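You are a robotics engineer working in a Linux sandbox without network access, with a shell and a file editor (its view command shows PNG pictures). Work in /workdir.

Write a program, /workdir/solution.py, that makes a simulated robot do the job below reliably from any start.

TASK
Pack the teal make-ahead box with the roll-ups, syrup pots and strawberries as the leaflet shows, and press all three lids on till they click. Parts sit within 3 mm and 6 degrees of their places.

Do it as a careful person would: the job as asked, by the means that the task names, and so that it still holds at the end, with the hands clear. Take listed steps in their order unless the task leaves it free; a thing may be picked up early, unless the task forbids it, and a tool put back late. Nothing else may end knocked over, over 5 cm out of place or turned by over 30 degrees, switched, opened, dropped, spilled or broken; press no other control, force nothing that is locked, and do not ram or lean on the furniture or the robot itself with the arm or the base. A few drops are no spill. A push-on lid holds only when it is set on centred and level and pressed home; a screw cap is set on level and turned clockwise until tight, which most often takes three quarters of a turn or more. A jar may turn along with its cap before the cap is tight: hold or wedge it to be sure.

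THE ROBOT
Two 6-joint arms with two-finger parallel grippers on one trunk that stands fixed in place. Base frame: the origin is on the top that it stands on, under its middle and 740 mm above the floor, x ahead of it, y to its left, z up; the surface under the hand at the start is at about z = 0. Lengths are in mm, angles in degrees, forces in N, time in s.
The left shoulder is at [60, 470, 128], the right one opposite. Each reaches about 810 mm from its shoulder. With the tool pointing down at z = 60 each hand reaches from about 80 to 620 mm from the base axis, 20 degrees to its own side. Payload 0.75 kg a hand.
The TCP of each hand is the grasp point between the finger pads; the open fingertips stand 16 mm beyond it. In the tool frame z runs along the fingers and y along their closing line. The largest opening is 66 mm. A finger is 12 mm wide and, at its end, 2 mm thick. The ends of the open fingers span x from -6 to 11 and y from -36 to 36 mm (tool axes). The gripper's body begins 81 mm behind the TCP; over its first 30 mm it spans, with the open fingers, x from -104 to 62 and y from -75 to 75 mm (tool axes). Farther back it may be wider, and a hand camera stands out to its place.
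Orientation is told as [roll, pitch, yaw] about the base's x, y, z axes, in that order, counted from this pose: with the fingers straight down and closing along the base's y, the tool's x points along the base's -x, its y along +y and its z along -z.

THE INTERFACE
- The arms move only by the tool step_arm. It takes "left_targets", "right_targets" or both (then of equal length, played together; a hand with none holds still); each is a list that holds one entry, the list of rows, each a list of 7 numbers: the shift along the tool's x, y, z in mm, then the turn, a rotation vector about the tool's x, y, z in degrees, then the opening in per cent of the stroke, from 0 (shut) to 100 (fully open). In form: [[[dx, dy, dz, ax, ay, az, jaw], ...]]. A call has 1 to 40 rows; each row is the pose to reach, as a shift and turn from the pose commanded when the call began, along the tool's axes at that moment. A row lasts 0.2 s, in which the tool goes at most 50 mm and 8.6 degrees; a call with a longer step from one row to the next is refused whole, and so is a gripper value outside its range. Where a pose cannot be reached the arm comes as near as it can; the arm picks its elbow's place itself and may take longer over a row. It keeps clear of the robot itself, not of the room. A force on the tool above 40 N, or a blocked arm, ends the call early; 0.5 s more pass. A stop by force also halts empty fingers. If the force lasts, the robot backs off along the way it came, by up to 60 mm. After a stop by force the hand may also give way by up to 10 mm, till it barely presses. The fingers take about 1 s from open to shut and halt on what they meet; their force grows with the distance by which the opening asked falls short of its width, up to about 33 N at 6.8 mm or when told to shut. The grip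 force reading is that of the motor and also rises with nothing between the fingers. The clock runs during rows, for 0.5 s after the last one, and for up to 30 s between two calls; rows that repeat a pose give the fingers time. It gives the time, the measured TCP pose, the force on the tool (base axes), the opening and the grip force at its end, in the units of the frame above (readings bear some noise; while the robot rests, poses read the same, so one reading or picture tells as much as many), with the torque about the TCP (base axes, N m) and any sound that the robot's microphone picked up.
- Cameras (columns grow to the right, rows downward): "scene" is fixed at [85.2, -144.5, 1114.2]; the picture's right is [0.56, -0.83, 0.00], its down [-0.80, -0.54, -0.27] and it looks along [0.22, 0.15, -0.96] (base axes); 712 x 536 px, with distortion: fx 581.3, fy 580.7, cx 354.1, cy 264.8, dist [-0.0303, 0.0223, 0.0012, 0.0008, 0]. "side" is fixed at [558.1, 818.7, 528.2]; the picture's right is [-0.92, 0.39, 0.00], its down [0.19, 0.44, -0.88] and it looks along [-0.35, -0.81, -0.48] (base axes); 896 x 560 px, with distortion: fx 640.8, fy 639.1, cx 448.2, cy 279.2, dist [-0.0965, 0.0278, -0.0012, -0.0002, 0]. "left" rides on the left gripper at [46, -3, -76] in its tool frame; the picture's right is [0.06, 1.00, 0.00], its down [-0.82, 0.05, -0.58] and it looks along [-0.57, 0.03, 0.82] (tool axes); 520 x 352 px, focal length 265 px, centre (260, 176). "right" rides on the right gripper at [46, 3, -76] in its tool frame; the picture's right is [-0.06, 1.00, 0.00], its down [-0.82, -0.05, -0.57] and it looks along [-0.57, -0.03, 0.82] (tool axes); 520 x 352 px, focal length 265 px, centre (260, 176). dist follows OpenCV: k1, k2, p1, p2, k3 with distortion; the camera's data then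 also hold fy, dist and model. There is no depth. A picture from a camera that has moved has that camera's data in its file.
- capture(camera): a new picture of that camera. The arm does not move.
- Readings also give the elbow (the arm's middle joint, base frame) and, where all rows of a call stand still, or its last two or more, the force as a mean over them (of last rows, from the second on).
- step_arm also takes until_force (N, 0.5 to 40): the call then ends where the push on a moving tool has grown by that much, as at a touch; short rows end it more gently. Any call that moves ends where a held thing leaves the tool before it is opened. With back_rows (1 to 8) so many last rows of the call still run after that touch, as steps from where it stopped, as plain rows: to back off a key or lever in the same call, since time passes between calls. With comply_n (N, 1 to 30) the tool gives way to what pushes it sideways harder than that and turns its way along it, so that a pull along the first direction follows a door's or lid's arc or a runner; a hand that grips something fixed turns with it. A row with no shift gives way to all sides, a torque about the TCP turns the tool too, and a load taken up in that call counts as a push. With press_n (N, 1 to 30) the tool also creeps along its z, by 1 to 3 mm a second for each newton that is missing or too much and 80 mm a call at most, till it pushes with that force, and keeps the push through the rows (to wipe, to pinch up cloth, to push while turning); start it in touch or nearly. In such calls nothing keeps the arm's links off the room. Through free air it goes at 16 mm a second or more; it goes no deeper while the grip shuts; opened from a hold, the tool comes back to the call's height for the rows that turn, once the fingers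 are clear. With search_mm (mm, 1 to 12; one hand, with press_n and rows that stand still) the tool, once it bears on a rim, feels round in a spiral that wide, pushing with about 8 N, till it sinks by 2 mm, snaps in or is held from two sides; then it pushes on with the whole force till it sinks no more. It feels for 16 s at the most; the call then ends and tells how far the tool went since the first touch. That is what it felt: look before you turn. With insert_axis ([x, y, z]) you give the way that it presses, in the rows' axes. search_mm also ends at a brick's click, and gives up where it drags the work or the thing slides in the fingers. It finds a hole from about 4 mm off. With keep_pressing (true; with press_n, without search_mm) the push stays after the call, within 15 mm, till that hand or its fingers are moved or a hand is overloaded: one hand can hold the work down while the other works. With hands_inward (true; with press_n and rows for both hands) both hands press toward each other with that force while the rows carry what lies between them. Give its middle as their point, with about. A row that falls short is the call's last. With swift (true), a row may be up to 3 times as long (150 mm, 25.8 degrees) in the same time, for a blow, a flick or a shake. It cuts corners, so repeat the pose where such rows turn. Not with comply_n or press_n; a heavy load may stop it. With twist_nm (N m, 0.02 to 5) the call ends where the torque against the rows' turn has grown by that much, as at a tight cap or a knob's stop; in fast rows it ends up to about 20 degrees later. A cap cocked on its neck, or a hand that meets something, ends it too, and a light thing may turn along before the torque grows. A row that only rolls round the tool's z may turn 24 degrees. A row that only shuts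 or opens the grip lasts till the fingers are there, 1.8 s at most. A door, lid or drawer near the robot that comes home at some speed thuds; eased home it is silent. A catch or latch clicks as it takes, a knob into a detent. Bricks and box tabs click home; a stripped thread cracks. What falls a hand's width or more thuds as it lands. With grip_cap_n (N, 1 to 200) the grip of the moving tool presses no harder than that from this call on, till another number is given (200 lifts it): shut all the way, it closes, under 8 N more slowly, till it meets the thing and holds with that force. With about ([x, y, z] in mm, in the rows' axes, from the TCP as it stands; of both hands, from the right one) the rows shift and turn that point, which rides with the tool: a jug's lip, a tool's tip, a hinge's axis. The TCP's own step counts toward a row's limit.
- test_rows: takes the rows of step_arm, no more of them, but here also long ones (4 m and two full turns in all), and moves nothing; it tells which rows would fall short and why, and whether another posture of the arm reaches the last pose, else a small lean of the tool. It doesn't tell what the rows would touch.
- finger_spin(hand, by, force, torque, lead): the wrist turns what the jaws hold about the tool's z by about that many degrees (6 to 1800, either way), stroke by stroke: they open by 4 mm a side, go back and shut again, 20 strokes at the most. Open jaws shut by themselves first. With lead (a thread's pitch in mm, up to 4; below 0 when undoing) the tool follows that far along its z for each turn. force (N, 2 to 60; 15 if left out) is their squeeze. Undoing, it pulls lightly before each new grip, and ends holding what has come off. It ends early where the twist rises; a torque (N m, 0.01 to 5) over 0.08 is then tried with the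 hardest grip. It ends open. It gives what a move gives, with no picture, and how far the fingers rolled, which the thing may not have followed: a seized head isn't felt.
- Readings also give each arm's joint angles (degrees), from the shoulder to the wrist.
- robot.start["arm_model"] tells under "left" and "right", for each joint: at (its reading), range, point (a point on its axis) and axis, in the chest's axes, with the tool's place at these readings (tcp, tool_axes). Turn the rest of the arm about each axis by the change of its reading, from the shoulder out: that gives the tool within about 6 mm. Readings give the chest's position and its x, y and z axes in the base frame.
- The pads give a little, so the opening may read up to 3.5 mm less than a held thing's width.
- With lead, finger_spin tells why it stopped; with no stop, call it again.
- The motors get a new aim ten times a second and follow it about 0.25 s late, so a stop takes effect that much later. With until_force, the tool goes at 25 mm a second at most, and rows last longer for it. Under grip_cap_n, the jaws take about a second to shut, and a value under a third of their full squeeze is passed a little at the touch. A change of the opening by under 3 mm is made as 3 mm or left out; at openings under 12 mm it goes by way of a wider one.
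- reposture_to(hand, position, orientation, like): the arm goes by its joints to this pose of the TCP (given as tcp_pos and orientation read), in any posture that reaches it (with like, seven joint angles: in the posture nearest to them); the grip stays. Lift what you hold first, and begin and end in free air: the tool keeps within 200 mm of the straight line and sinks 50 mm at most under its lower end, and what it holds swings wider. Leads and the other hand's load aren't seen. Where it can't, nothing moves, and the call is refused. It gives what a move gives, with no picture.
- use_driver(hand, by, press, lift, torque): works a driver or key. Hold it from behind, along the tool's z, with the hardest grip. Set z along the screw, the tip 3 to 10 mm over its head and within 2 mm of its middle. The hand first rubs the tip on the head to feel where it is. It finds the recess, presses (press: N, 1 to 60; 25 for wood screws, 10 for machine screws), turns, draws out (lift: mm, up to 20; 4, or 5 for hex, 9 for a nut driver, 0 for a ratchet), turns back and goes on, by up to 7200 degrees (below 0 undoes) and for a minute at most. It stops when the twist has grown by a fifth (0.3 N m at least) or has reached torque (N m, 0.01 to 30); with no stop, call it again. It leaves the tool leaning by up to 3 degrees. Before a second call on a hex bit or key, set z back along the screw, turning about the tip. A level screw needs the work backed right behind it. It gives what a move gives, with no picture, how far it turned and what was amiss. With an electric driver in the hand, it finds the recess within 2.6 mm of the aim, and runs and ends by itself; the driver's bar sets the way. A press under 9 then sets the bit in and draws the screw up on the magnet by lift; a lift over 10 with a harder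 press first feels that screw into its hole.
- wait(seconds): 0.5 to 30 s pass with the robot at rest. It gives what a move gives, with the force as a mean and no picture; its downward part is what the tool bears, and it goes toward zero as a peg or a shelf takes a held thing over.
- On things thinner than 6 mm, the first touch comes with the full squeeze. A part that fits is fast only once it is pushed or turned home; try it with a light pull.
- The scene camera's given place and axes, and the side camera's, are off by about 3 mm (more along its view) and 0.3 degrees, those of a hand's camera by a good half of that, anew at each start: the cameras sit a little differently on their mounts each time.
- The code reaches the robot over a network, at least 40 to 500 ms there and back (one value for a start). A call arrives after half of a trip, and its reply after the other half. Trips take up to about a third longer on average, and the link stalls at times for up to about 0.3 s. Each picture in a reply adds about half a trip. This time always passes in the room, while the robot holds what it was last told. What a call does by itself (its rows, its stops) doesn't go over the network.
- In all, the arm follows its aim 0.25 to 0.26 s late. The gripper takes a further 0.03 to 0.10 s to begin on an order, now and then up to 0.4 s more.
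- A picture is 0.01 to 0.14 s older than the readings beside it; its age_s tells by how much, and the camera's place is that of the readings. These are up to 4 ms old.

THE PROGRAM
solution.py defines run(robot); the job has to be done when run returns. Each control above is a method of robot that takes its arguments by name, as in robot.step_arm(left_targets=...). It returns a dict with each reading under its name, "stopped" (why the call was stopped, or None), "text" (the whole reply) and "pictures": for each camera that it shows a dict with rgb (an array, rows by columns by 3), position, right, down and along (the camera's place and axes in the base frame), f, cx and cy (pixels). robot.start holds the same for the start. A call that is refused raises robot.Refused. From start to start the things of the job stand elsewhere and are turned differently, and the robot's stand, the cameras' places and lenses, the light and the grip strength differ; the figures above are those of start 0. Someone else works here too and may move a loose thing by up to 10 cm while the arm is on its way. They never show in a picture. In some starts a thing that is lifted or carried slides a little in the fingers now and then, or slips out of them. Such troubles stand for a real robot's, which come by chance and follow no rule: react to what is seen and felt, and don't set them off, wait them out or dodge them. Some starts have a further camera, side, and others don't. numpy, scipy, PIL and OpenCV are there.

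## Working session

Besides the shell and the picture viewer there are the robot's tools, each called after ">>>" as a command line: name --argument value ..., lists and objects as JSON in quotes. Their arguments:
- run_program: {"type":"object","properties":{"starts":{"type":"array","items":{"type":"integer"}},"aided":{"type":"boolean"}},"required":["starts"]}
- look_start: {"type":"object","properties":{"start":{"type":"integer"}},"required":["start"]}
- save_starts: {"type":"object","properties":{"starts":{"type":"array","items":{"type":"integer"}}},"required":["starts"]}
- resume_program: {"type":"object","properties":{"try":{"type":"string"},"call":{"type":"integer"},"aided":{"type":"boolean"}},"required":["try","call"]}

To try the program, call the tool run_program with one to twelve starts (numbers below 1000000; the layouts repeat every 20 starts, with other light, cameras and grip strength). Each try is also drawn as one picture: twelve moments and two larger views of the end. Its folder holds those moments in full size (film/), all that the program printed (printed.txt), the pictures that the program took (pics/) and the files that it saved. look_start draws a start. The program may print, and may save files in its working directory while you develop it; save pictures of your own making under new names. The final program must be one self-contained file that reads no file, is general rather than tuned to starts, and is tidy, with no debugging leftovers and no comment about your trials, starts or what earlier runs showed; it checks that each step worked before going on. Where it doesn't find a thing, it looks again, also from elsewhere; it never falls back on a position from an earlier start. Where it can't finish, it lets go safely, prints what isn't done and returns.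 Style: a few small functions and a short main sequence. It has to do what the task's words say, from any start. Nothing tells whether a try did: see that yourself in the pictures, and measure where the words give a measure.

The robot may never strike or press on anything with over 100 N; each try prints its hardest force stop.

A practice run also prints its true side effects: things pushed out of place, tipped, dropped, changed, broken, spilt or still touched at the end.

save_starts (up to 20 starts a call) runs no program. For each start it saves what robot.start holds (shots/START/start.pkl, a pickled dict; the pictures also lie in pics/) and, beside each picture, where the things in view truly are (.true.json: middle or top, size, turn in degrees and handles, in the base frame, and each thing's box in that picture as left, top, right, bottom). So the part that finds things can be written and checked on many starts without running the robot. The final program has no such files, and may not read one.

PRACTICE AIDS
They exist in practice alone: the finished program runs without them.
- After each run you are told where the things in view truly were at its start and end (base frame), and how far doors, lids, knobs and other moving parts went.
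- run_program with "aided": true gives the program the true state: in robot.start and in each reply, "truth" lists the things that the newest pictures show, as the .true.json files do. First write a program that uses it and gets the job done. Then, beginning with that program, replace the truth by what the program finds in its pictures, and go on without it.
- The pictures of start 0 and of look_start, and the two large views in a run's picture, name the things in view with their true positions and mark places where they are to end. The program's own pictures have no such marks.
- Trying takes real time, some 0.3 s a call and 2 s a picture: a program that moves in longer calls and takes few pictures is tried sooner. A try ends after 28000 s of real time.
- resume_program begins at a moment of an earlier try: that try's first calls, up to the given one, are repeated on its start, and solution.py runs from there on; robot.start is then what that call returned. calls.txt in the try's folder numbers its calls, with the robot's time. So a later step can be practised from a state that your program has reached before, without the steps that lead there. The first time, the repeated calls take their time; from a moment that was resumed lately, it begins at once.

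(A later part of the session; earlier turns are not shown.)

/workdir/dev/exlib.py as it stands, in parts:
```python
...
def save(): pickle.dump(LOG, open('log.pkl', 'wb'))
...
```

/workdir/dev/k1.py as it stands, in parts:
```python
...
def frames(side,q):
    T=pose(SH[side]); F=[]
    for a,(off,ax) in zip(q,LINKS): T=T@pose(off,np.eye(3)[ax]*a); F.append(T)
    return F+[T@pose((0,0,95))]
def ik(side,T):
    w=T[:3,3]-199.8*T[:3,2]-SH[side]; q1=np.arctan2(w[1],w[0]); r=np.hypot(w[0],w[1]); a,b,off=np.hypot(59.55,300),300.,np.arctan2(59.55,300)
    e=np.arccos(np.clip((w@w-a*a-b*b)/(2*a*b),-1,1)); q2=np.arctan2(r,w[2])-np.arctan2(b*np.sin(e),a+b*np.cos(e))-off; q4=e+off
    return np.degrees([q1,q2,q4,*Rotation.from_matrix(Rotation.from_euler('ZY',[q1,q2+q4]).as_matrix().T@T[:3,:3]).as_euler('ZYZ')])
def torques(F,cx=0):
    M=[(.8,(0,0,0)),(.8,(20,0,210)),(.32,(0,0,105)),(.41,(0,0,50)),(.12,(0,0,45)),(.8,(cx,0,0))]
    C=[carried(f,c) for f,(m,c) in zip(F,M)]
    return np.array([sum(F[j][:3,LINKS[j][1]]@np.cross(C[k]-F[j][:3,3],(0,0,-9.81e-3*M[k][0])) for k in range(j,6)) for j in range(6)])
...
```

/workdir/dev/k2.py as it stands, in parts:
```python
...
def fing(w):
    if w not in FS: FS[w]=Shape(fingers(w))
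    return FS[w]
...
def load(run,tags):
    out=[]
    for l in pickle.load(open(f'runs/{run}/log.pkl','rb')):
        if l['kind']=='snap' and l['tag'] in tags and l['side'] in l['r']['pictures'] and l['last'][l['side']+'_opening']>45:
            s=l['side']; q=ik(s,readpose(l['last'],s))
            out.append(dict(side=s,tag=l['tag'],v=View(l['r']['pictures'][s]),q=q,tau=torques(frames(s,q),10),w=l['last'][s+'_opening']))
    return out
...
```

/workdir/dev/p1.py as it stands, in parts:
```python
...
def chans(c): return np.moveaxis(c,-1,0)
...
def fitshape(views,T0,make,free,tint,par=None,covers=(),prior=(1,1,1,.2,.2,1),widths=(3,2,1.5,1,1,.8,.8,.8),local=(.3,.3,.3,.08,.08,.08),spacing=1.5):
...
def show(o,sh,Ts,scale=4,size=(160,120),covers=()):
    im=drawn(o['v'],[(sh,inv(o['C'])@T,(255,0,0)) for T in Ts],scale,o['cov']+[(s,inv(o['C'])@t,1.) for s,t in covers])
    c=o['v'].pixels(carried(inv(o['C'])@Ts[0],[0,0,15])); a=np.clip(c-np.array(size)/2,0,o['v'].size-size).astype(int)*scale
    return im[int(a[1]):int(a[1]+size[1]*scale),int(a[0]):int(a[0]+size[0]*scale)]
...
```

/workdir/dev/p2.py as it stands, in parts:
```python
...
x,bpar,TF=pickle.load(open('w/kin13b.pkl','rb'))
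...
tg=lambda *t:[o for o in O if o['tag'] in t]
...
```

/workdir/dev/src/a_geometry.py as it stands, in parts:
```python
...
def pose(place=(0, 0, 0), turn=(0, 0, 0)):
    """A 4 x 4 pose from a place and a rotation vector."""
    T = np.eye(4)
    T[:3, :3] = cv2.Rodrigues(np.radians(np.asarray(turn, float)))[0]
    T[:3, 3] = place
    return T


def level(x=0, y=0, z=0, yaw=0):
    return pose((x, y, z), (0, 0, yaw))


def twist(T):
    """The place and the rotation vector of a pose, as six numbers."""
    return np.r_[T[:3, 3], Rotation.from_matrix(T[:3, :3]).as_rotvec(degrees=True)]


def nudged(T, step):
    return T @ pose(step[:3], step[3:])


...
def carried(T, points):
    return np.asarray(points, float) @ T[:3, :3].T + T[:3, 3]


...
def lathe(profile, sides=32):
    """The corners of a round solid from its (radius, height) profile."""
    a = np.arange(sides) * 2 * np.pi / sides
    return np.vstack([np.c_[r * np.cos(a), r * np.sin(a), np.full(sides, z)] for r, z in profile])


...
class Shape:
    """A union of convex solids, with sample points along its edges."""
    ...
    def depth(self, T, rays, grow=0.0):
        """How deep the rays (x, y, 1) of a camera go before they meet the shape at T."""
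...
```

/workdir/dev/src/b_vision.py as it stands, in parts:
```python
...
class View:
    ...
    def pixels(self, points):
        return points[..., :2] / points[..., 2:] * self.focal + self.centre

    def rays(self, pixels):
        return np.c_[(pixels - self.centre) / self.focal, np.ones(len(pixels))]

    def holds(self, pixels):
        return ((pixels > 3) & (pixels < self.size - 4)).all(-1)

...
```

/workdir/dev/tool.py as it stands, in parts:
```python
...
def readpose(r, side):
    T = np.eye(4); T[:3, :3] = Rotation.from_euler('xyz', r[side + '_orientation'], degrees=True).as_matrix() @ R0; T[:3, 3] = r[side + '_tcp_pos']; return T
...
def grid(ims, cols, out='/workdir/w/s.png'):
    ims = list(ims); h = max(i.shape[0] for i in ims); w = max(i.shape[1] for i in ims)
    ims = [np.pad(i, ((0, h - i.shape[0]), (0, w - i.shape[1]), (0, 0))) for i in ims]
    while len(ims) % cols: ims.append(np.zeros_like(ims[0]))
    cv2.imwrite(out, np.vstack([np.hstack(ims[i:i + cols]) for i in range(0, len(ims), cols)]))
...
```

View /workdir/w/s1.png

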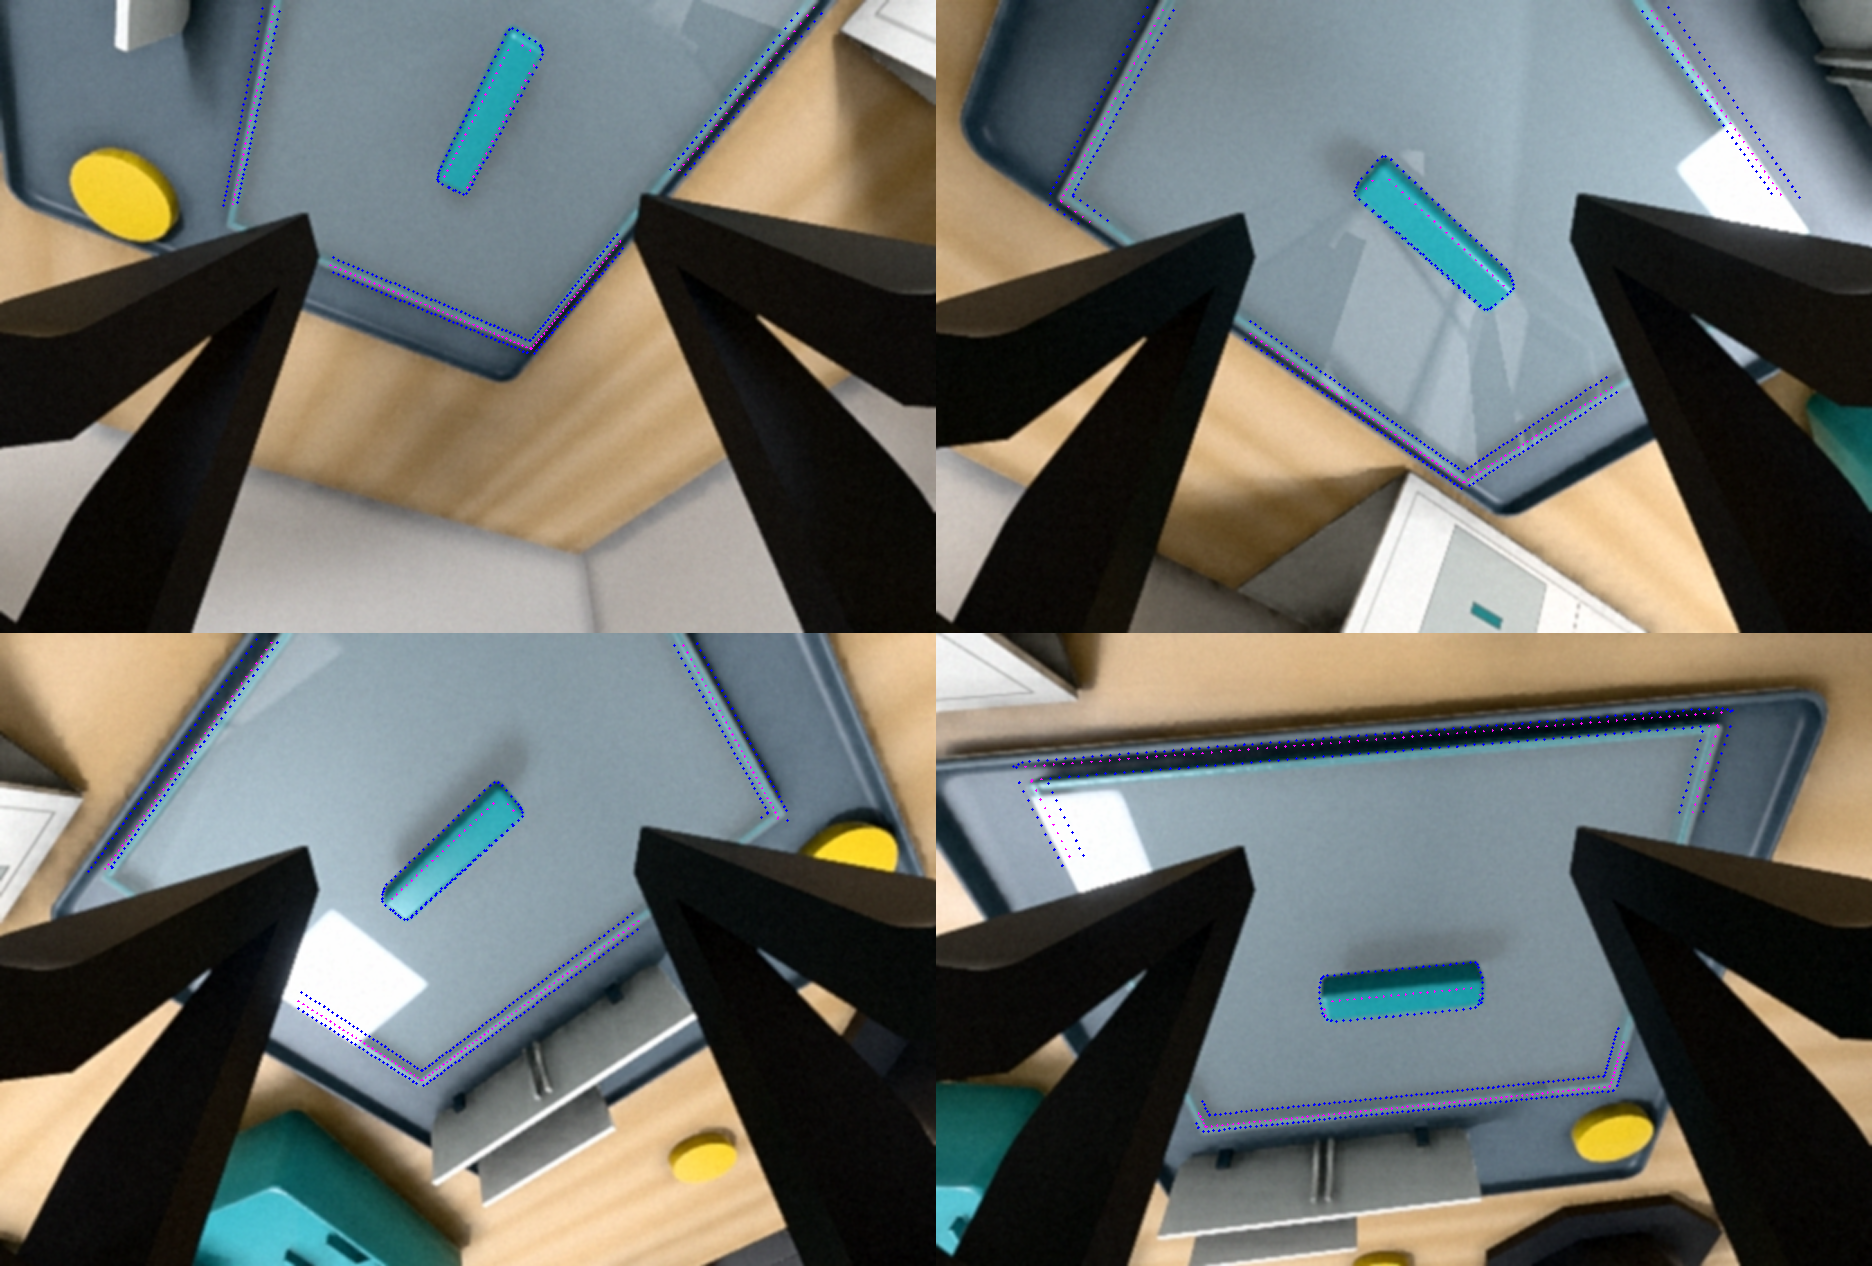

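View /workdir/w/s.png

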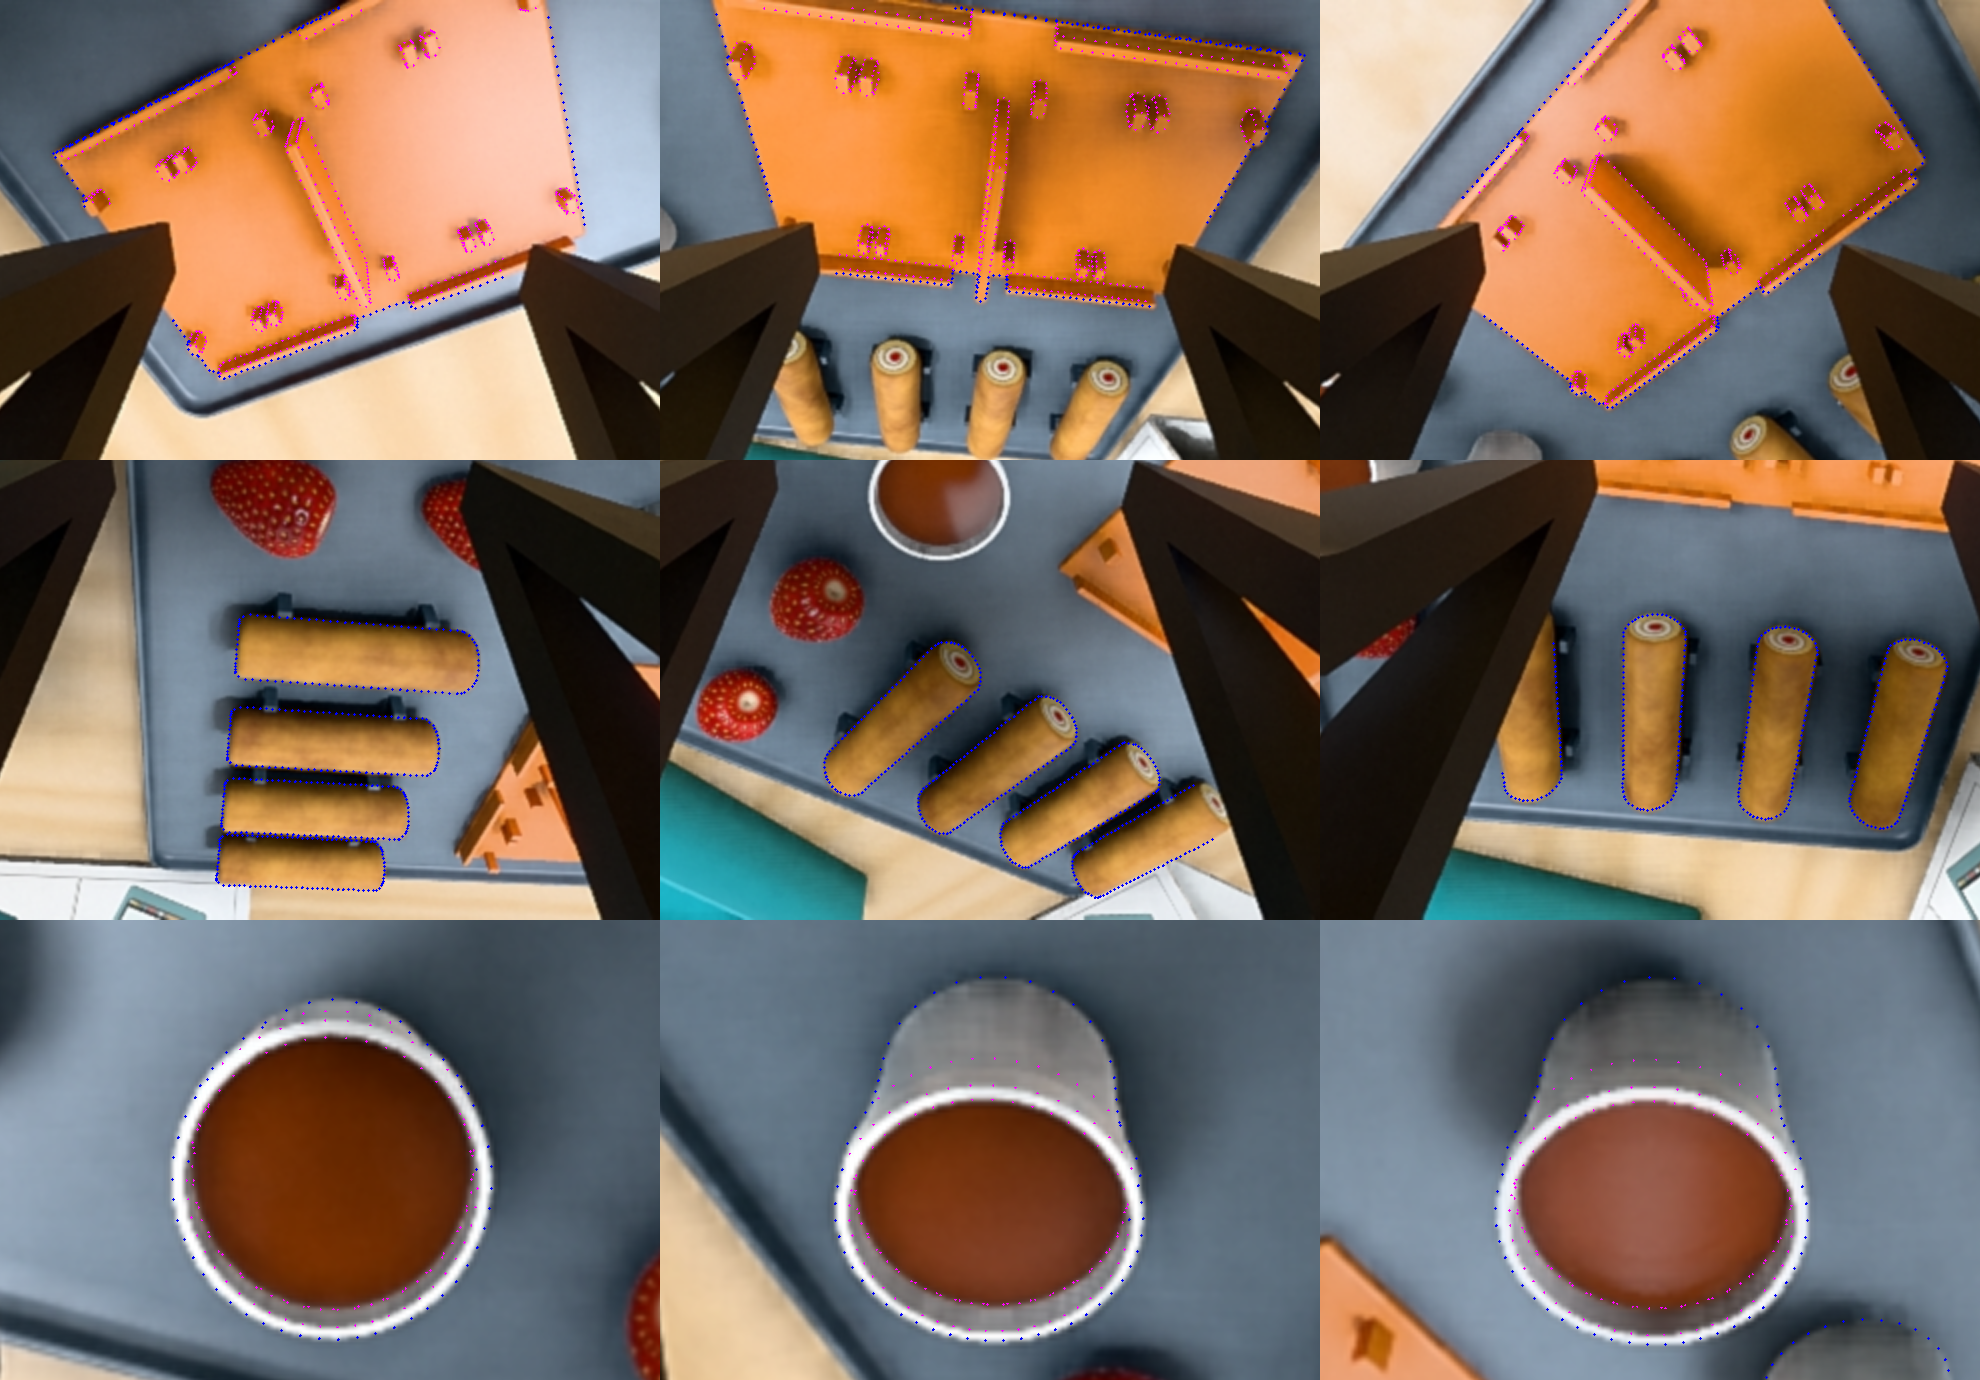

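```bash
cd /workdir; cat > dev/t13.py <<'E'
import json,glob
for s in range(20):
    t=json.load(open(glob.glob(f'shots/{s}/pics/*scene.true.json')[0]))['things']
    g=lambda n:[(int(a['centre'][0]),int(a['centre'][1]),int(a['yaw'])) for a in t if a['name']==n]
    print(s,'box',*g('make-ahead box'),'tray',*g('roll-up tray'),'lid',*g('make-ahead box lid'),'long',*g('long divider'),'short',*g('short divider'),'rack',*g('roll-up rack'),'pl',*[a[:2] for a in g('syrup pot lid')],'pots',*[a[:2] for a in g('syrup pot')], 'ber',*g('garnish strawberry'),'rolls',*[r for r in g('french toast roll-up') if r[2]!=-90 or r[0] not in (316,372,428,484)])
E
python dev/t13.py
```

```text
0 box (344, -11, -83) tray lid (415, -315, -90) long (283, -260, -90) short (243, -225, -90) rack (395, 359, 87) pl (132, -285) (264, -447) pots (260, 410) (260, 335) ber (253, 260, -90) (253, 185, -90) rolls
1 box (362, -19, -93) tray (365, 295, -90) lid (415, -315, -90) long (130, -268, -130) short (243, -225, -90) rack (410, 380, -90) pl (245, -345) (261, -447) pots (240, 425) (260, 335) ber (253, 260, -90) (253, 185, -90) rolls
2 box (314, 85, -93) tray lid (411, -180, 89) long (283, -160, -90) short (243, -125, -90) rack (400, 489, -90) pl (104, -283) (255, -325) pots (250, 519) (266, 442) ber (244, 369, -90) (244, 294, -90) rolls (474, 334, -90) (418, 334, -90) (362, 334, -90) (306, 334, -90)
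3 box (363, -5, -92) tray (365, 295, -90) lid (415, -315, -90) long (283, -260, -90) short (243, -225, -90) rack (410, 380, -90) pl (139, -303) (255, -425) pots (239, 432) (260, 335) ber (253, 260, -90) (253, 185, -90) rolls
4 box (337, -18, -92) tray (365, 295, -90) lid (415, -315, -90) long (283, -260, -90) short (243, -225, -90) rack (399, 349, -87) pl (109, -269) (255, -425) pots (269, 432) (260, 335) ber (253, 260, -90) (253, 185, -90) rolls
5 box (294, -12, -5) tray (365, 295, -90) lid (415, -315, -90) long (283, -260, -90) short (243, -225, -90) rack (410, 380, -90) pl (112, -308) (255, -425) pots (260, 410) (260, 335) ber (253, 260, -90) (253, 185, -90) rolls (485, 254, 108) (430, 225, -90) (374, 225, -90) (318, 225, -90)
6 box (367, -14, -90) tray (352, 298, -86) lid (415, -315, -90) long (112, -264, -69) short (243, -225, -90) rack (392, 386, -86) pl (245, -345) (272, -441) pots (240, 406) (264, 330) ber (242, 256, -86) (247, 181, -86) rolls (475, 236, -86) (419, 232, -87) (363, 229, -86) (307, 225, -87)
7 box (305, 90, -14) tray (357, 396, -89) lid (415, -215, -90) long (283, -160, -90) short (243, -125, -90) rack (400, 482, -89) pl (113, -170) (276, -324) pots (258, 528) (265, 439) ber (245, 359, -89) (246, 284, -89) rolls (476, 328, -89) (420, 327, -89) (365, 326, -89) (309, 325, -89)
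8 box (363, -12, -23) tray (365, 295, -90) lid (415, -315, -90) long (283, -260, -90) short (243, -225, -90) rack (410, 380, -90) pl (54, -272) (255, -425) pots (260, 410) (260, 335) ber (253, 260, -90) (253, 185, -90) rolls
9 box (328, 100, -89) tray (365, 395, -90) lid (415, -215, -90) long (283, -160, -90) short (243, -125, -90) rack (418, 449, -97) pl (140, -298) (255, -325) pots (260, 510) (260, 435) ber (253, 360, -90) (253, 285, -90) rolls
10 box (344, 45, -88) tray (365, 345, -90) lid (415, -265, -90) long (283, -210, -90) short (243, -175, -90) rack (410, 430, -90) pl (68, -238) (249, -389) pots (260, 460) (260, 385) ber (253, 310, -90) (253, 235, -90) rolls
11 box (372, -2, -97) tray (361, 313, -89) lid (415, -315, -90) long (283, -260, -90) short (243, -225, -90) rack (405, 398, -89) pl (59, -339) (266, -430) pots (254, 426) (275, 364) ber (250, 275, -89) (251, 201, -89) rolls (481, 245, -89) (425, 244, -89) (369, 243, -89) (313, 242, -89)
12 box (266, -33, -7) tray (365, 295, -90) lid (415, -315, -90) long (283, -260, -90) short (243, -225, -90) rack (410, 380, -90) pl (135, -312) (255, -425) pots (260, 410) (260, 335) ber (253, 260, -90) (253, 185, -90) rolls
13 box (271, -3, 164) tray (365, 295, -90) lid (415, -315, -90) long (283, -260, -90) short (243, -225, -90) rack (410, 380, -90) pl (99, -278) (267, -443) pots (260, 410) (260, 335) ber (253, 260, -90) (253, 185, -90) rolls
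14 box (345, 90, -90) tray (365, 395, -90) lid (415, -215, -90) long (283, -160, -90) short (243, -125, -90) rack (410, 480, -90) pl (74, -246) (255, -325) pots (260, 510) (260, 435) ber (253, 360, -90) (253, 285, -90) rolls
15 box (336, -10, -84) tray (365, 295, -90) lid (415, -315, -90) long (283, -260, -90) short (243, -225, -90) rack (410, 380, -90) pl (132, -354) (255, -425) pots (254, 420) (260, 335) ber (253, 260, -90) (253, 185, -90) rolls
16 box (338, 88, -96) tray (365, 395, -90) lid (415, -215, -90) long (283, -160, -90) short (243, -125, -90) rack (410, 480, -90) pl (75, -299) (247, -334) pots (281, 517) (260, 435) ber (253, 360, -90) (253, 285, -90) rolls
17 box (348, -4, -1) tray (365, 295, -90) lid (415, -315, -90) long (205, -293, 92) short (243, -225, -90) rack (410, 380, -90) pl (100, -339) (255, -425) pots (260, 410) (260, 335) ber (253, 260, -90) (253, 185, -90) rolls
18 box (339, 92, 7) tray (365, 395, -90) lid (415, -215, -90) long (162, -201, -113) short (243, -125, -90) rack (410, 480, -90) pl (245, -245) (255, -325) pots (260, 510) (260, 435) ber (253, 360, -90) (253, 285, -90) rolls
19 box (299, -30, 3) tray (365, 295, -90) lid (415, -315, -90) long (283, -260, -90) short (243, -225, -90) rack (410, 380, -90) pl (94, -338) (255, -425) pots (260, 410) (260, 335) ber (253, 260, -90) (253, 185, -90) rolls
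```

View /workdir/start0/pics/000_side.png

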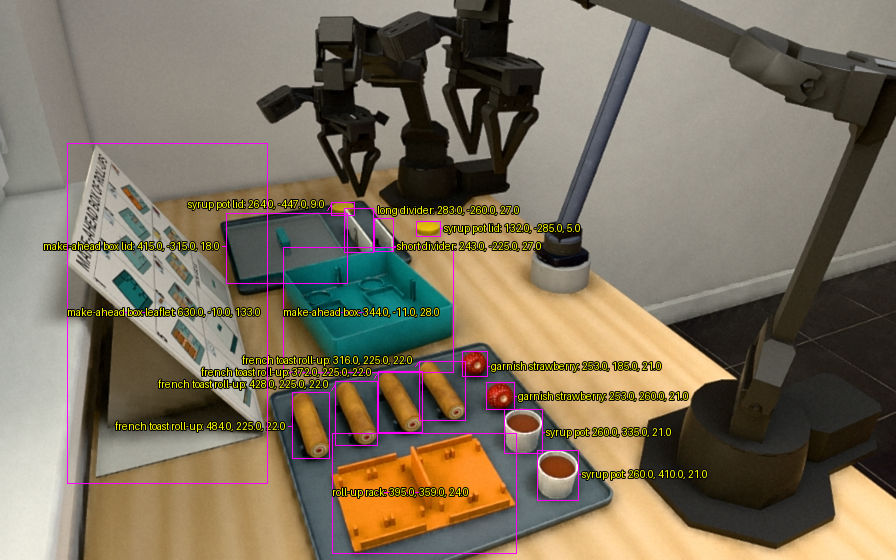

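```bash
cd /workdir; cat > dev/p3.py <<'E'
exec(open('dev/p2.py').read())
V=tg('berry','pot'); 
g=np.stack(np.meshgrid(np.arange(-27,27,.5),np.arange(-21,21,.5),np.arange(-3,38,.5),indexing='ij'),-1).reshape(-1,3)
ims=[]
for yy in (185,260):
    T=level(253,yy,5.3,-90); bad=np.zeros(len(g)); 
    for o in V:
        v=o['v']; P=carried(inv(o['C'])@T,g); px=v.pixels(P); ok=v.holds(px)&(P[:,2]>10)
        r,gg,b=chans(v.image); m=((r>1.6*gg)&(r>b*1.4)).astype(np.uint8); m=ndimage.binary_fill_holes(cv2.morphologyEx(m,cv2.MORPH_CLOSE,np.ones((5,5))))
        uv=np.stack(np.meshgrid(np.arange(520),np.arange(352)),-1).reshape(-1,2)
        f=np.isfinite(fing(66).depth(TF['left'],v.rays(uv),1.)).reshape(352,520)
        m=(m|f).astype(np.float32)
        bad[ok]+=ndimage.map_coordinates(m,px[ok].T[::-1],order=1)<.5
    S=g[bad<2]; print(S.min(0),S.max(0),S.mean(0))
    for ax in ((0,2),(0,1),(1,2)):
        im=np.zeros((500,560,3),np.uint8)
        for p in np.unique(S[:,ax],axis=0): cv2.circle(im,(int(280+p[0]*10),int((420 if ax[1]==2 else 250)-p[1]*10)),3,(0,0,255),-1)
        for k in range(-20,41,10):
            cv2.line(im,(280+10*k,0),(280+10*k,500),(90,90,90)); y=(420 if ax[1]==2 else 250)-10*k; cv2.line(im,(0,y),(560,y),(90,90,90))
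        ims.append(im)
    np.save(f'w/berry{yy}.npy',S)
grid(ims,3)
E
python dev/p3.py
cat > dev/t14.py <<'E'
import sys; sys.argv[1:]=[]; exec(open('dev/k1.py').read())
for run in ('004_start7','005_start12','006_start12','008_start13'):
  L=pickle.load(open(f'runs/{run}/log.pkl','rb'))
  for side in ('left','right'):
    X=[];Y=[];prev=None;s=np.zeros(6)
    for l in L:
        if l['kind']=='go' and l['side']==side:
            C=np.eye(4); C[:3,:3]=l['R']; C[:3,3]=l['p']
            if prev is not None:
                d=twist(inv(prev)@C); qs=[ik(side,nudged(prev,d*t)) for t in np.linspace(0,1,12)]
                for a,b in zip(qs,qs[1:]): s=np.clip(s+(b-a)/[.4,1,.6,.4,.4,.4],-1,1)
                q=ik(side,readpose(l['r'],side))
                if l['r']['stopped'] or 'out of reach' in l['r']['text']: break
                if l['p'][2]>70: X.append(np.c_[np.ones(6),torques(frames(side,q),10),s,s*abs(torques(frames(side,q),10))]); Y.append(qs[-1]-q)
            prev=C
    if len(X)<15: continue
    X=np.array(X);Y=np.array(Y); print(run,side,len(X))
    for j in range(6):
        A=X[:,j]; w=np.linalg.solve(A.T@A+np.diag([.01,1,.01,1]),A.T@Y[:,j]); print('   ',j,w,'res %.2f'%np.std(Y[:,j]-A@w),'raw %.2f'%np.std(Y[:,j]),'tau %.2f %.2f'%(A[:,1].mean(),A[:,1].std()))
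E
python dev/t14.py
```

```text
[-21.  -16.5  -3. ] [21.5 17.  37.5] [-1.28 -0.25 13.87]
[-22.5 -16.5  -3. ] [21.5 17.5 37.5] [-1.55 -0.35 13.55]
004_start7 left 19
    0 [0.13 0.   0.09 0.  ] res 0.12 raw 0.15 tau 0.00 0.00
    1 [ 0.45 -0.16  0.34  0.06] res 0.15 raw 0.58 tau 6.74 2.04
    2 [ 0.6  -0.14  0.89 -0.15] res 0.18 raw 0.38 tau 3.85 0.38
    3 [-0.42 -0.26  0.18  0.05] res 0.25 raw 0.33 tau 0.03 0.14
    4 [-0.22 -0.09  0.19 -0.02] res 0.19 raw 0.28 tau -0.03 0.25
    5 [0.11 0.02 0.2  0.02] res 0.15 raw 0.25 tau 0.00 0.01
005_start12 left 22
    0 [0.1 0.  0.  0. ] res 0.18 raw 0.18 tau 0.00 0.00
    1 [ 1.29 -0.27  2.16 -0.15] res 0.24 raw 0.87 tau 8.71 0.66
    2 [ 1.96 -0.42 -1.13  0.4 ] res 0.66 raw 0.81 tau 3.96 0.12
    3 [-0.65 -0.16  0.17  0.03] res 0.16 raw 0.25 tau 0.04 0.21
    4 [-0.22  0.22  0.21 -0.28] res 0.35 raw 0.40 tau -0.04 0.14
    5 [0.14 0.01 0.24 0.01] res 0.21 raw 0.32 tau -0.00 0.01
005_start12 right 23
    0 [ 0.01  0.   -0.02  0.  ] res 0.14 raw 0.15 tau 0.00 0.00
    1 [ 1.01 -0.14 -0.01  0.1 ] res 0.23 raw 0.78 tau 7.92 0.73
    2 [ 0.07 -0.12 -0.06  0.13] res 0.41 raw 0.60 tau 3.90 0.16
    3 [0.02 0.06 0.13 0.06] res 0.12 raw 0.18 tau -0.04 0.20
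    4 [ 0.16 -0.04  0.23 -0.15] res 0.28 raw 0.35 tau -0.09 0.18
    5 [-0.03  0.01  0.15 -0.01] res 0.19 raw 0.24 tau -0.00 0.01
006_start12 left 56
    0 [0.06 0.   0.1  0.  ] res 0.16 raw 0.17 tau 0.00 0.00
    1 [ 0.44 -0.21  0.77  0.01] res 0.26 raw 0.64 tau 7.97 1.22
    2 [-0.74  0.05  0.21  0.08] res 0.44 raw 0.63 tau 3.94 0.11
    3 [-0.03 -0.03  0.2   0.05] res 0.13 raw 0.21 tau 0.07 0.03
    4 [ 0.1   0.06  0.23 -0.08] res 0.29 raw 0.35 tau -0.04 0.09
    5 [0.09 0.01 0.19 0.01] res 0.19 raw 0.25 tau -0.00 0.01
006_start12 right 97
    0 [0.   0.   0.12 0.  ] res 0.17 raw 0.20 tau 0.00 0.00
    1 [ 0.05 -0.14  0.41  0.05] res 0.27 raw 0.62 tau 6.11 2.08
    2 [-0.2  -0.07 -0.42  0.2 ] res 0.40 raw 0.49 tau 3.72 0.25
    3 [-0.02  0.02  0.21  0.03] res 0.14 raw 0.22 tau -0.05 0.03
    4 [-0.05 -0.19  0.18  0.25] res 0.28 raw 0.33 tau -0.06 0.07
    5 [0.02 0.02 0.13 0.02] res 0.24 raw 0.26 tau 0.00 0.00
008_start13 left 31
    0 [0.12 0.   0.08 0.  ] res 0.13 raw 0.15 tau 0.00 0.00
    1 [ 0.5  -0.14  0.06  0.1 ] res 0.12 raw 0.55 tau 4.97 1.60
    2 [ 0.05 -0.08  0.48 -0.04] res 0.14 raw 0.34 tau 3.74 0.18
    3 [-0.37  0.16  0.1  -0.22] res 0.35 raw 0.36 tau -0.01 0.13
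    4 [ 0.19 -0.01  0.18  0.01] res 0.18 raw 0.25 tau -0.03 0.10
    5 [ 0.17  0.    0.14 -0.  ] res 0.29 raw 0.32 tau -0.00 0.00
008_start13 right 158
    0 [0.06 0.   0.05 0.  ] res 0.10 raw 0.11 tau 0.00 0.00
    1 [ 1.95 -0.32  0.87 -0.01] res 0.34 raw 0.79 tau 7.81 0.65
    2 [-2.58  0.69  0.41  0.  ] res 0.36 raw 0.53 tau 3.98 0.06
    3 [ 0.01 -0.2   0.18 -0.01] res 0.22 raw 0.29 tau -0.06 0.04
    4 [-0.03 -0.15  0.19  0.13] res 0.19 raw 0.27 tau -0.00 0.03
    5 [-0.02  0.01  0.14  0.01] res 0.21 raw 0.25 tau -0.00 0.00
```

View /workdir/w/s.png

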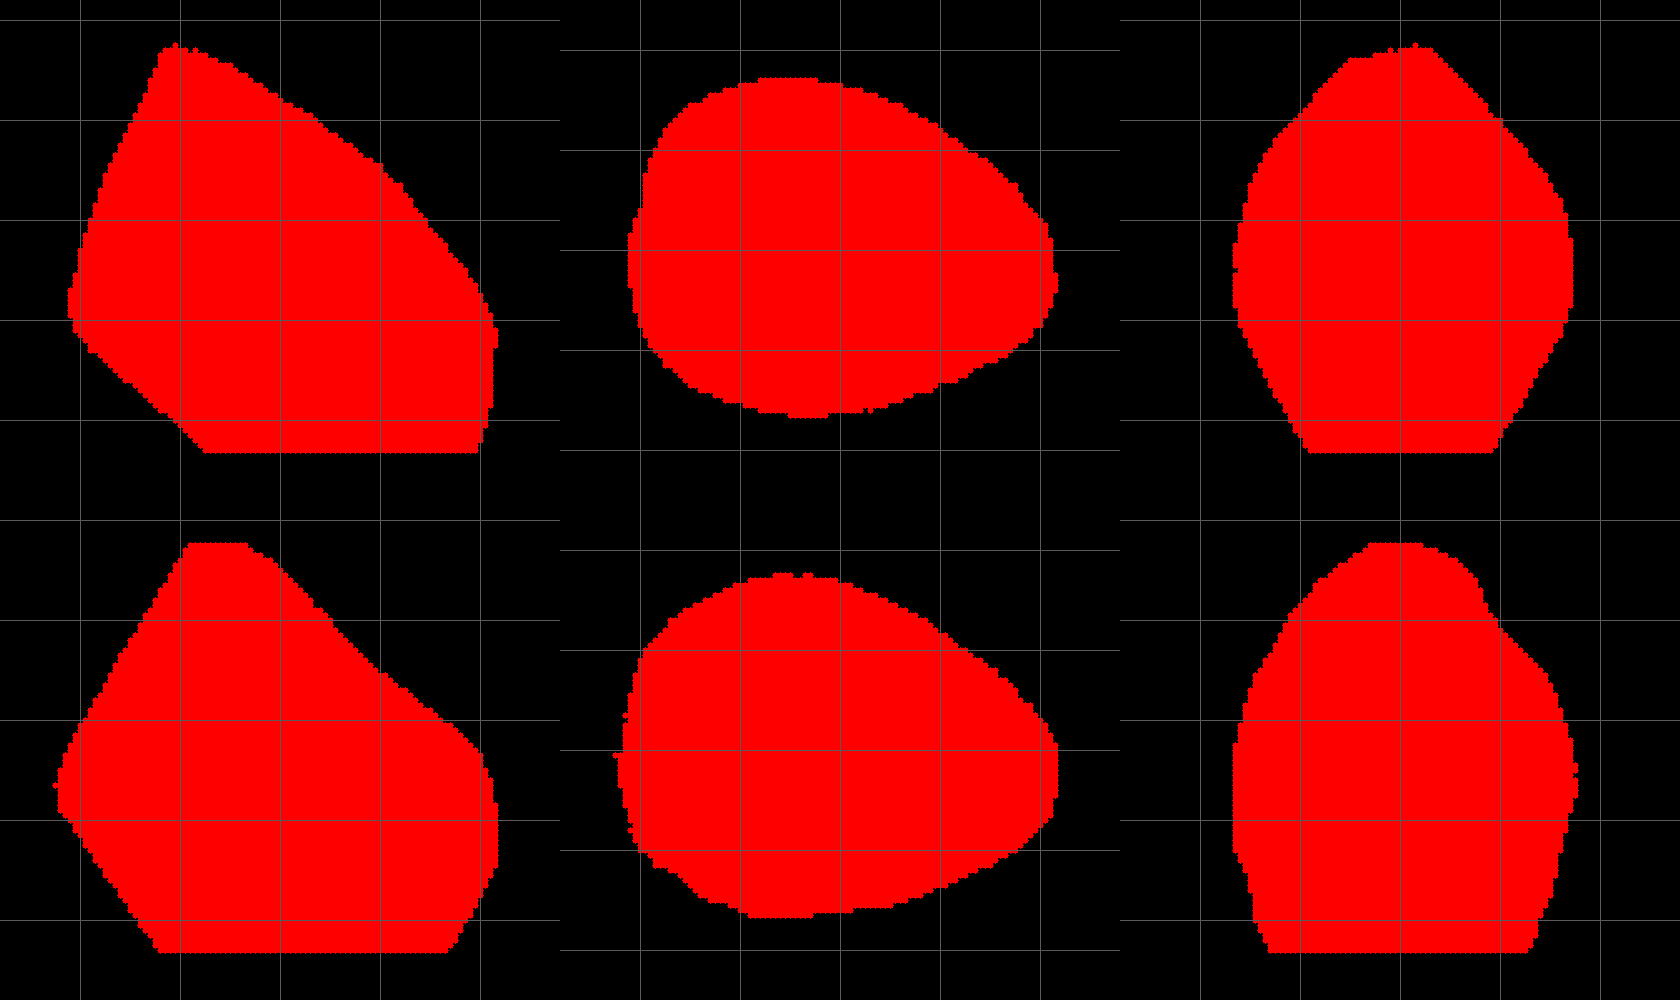

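```bash
cd /workdir; cat > dev/p4.py <<'E'
exec(open('dev/p2.py').read())
V=tg('berry','pot')
def berry2(pitch=20,yaw=-4,cx=0,cy=0,cz=14,a0=6,a1=12,a2=15.3,a3=16.3,a4=15.3,a5=12.8,a6=9,a7=5,z0=-20.5,z7=20.5,z8=22,sy=1,bend=0):
    P=lathe([(a0,z0),(a1,-17.5),(a2,-12),(a3,-5),(a4,2),(a5,9),(a6,16),(a7,z7),(1.5,z8)],24)[:,[2,0,1]]
    P=P*(1,1,sy); P[:,2]+=bend*(P[:,0]/20)**2
    return [carried(pose((cx,cy,cz),(0,0,yaw))@pose(turn=(0,pitch,0)),P)]
for yy in ((185,),(260,),(185,260)):
    p,T=fitshape(V,[level(253,y,5.3,-90) for y in yy],berry2,'pitch yaw cx cy cz a0 a1 a2 a3 a4 a5 a6 a7 z0 z7 z8'.split(),red,prior=(.1,.1,.1,.1,.1,.3),widths=(3,3,2,2,1.5,1.5,1,1,1,1,1,1,1,1),local=(.3,.3,.3,.08,.08,.08))
    S=berry2(**p)[0]; print(S.min(0),S.max(0),S[S[:,0].argmin()],S[S[:,0].argmax()])
grid([show(V[k],Shape(berry2(**p)),T,5,(110,90)) for k in range(12)],4)
E
python dev/p4.py
```

```text
berry2 pitch=24.08(1.09), yaw=-7.24(0.75), cx=-0.52(0.33), cy=-0.29(0.16), cz=13.70(0.28), a0=6.61(2.51), a1=11.48(0.46), a2=15.19(0.21), a3=16.57(0.15), a4=15.37(0.20), a5=13.17(0.24), a6=9.59(0.32), a7=5.42(0.61), z0=-18.80(0.61), z7=21.97(0.61), z8=23.04(0.79) | rms,share [0.56 0.83] [array([-0.  , -0.  , -0.  , -0.  ,  0.  , -0.03])]
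[-21.24 -16.15  -2.  ] [21.67 16.73 32.46] [-21.24  -0.65  10.71] [21.67 -1.69  9.51]
berry2 pitch=23.81(1.15), yaw=-6.71(0.79), cx=-0.27(0.52), cy=-0.39(0.18), cz=13.50(0.33), a0=8.33(1.24), a1=11.32(0.62), a2=15.24(0.33), a3=16.71(0.21), a4=15.29(0.29), a5=12.93(0.32), a6=9.62(0.42), a7=5.62(0.69), z0=-18.84(0.59), z7=21.58(0.78), z8=23.28(0.67) | rms,share [0.53 0.83] [array([-0.  , -0.  , -0.  , -0.  ,  0.  , -0.03])]
[-20.9  -16.45  -1.96] [21.68 16.74 32.29] [-20.9   -0.91  10.56] [21.68 -1.51  9.75]
berry2 pitch=24.25(0.77), yaw=-7.10(0.55), cx=-0.66(0.26), cy=-0.29(0.12), cz=13.72(0.20), a0=7.45(1.65), a1=11.14(0.36), a2=15.10(0.17), a3=16.63(0.12), a4=15.37(0.16), a5=13.21(0.18), a6=9.74(0.24), a7=5.61(0.47), z0=-18.47(0.37), z7=22.02(0.49), z8=23.68(0.42) | rms,share [0.55 0.83] [array([-0.01,  0.01,  0.01, -0.  , -0.  , -0.05]), array([ 0.01, -0.01, -0.01,  0.  ,  0.  ,  0.02])]
[-21.24 -16.24  -2.02] [21.65 16.78 32.42] [-21.24  -0.64  11.09] [21.65 -1.61  9.62]
```

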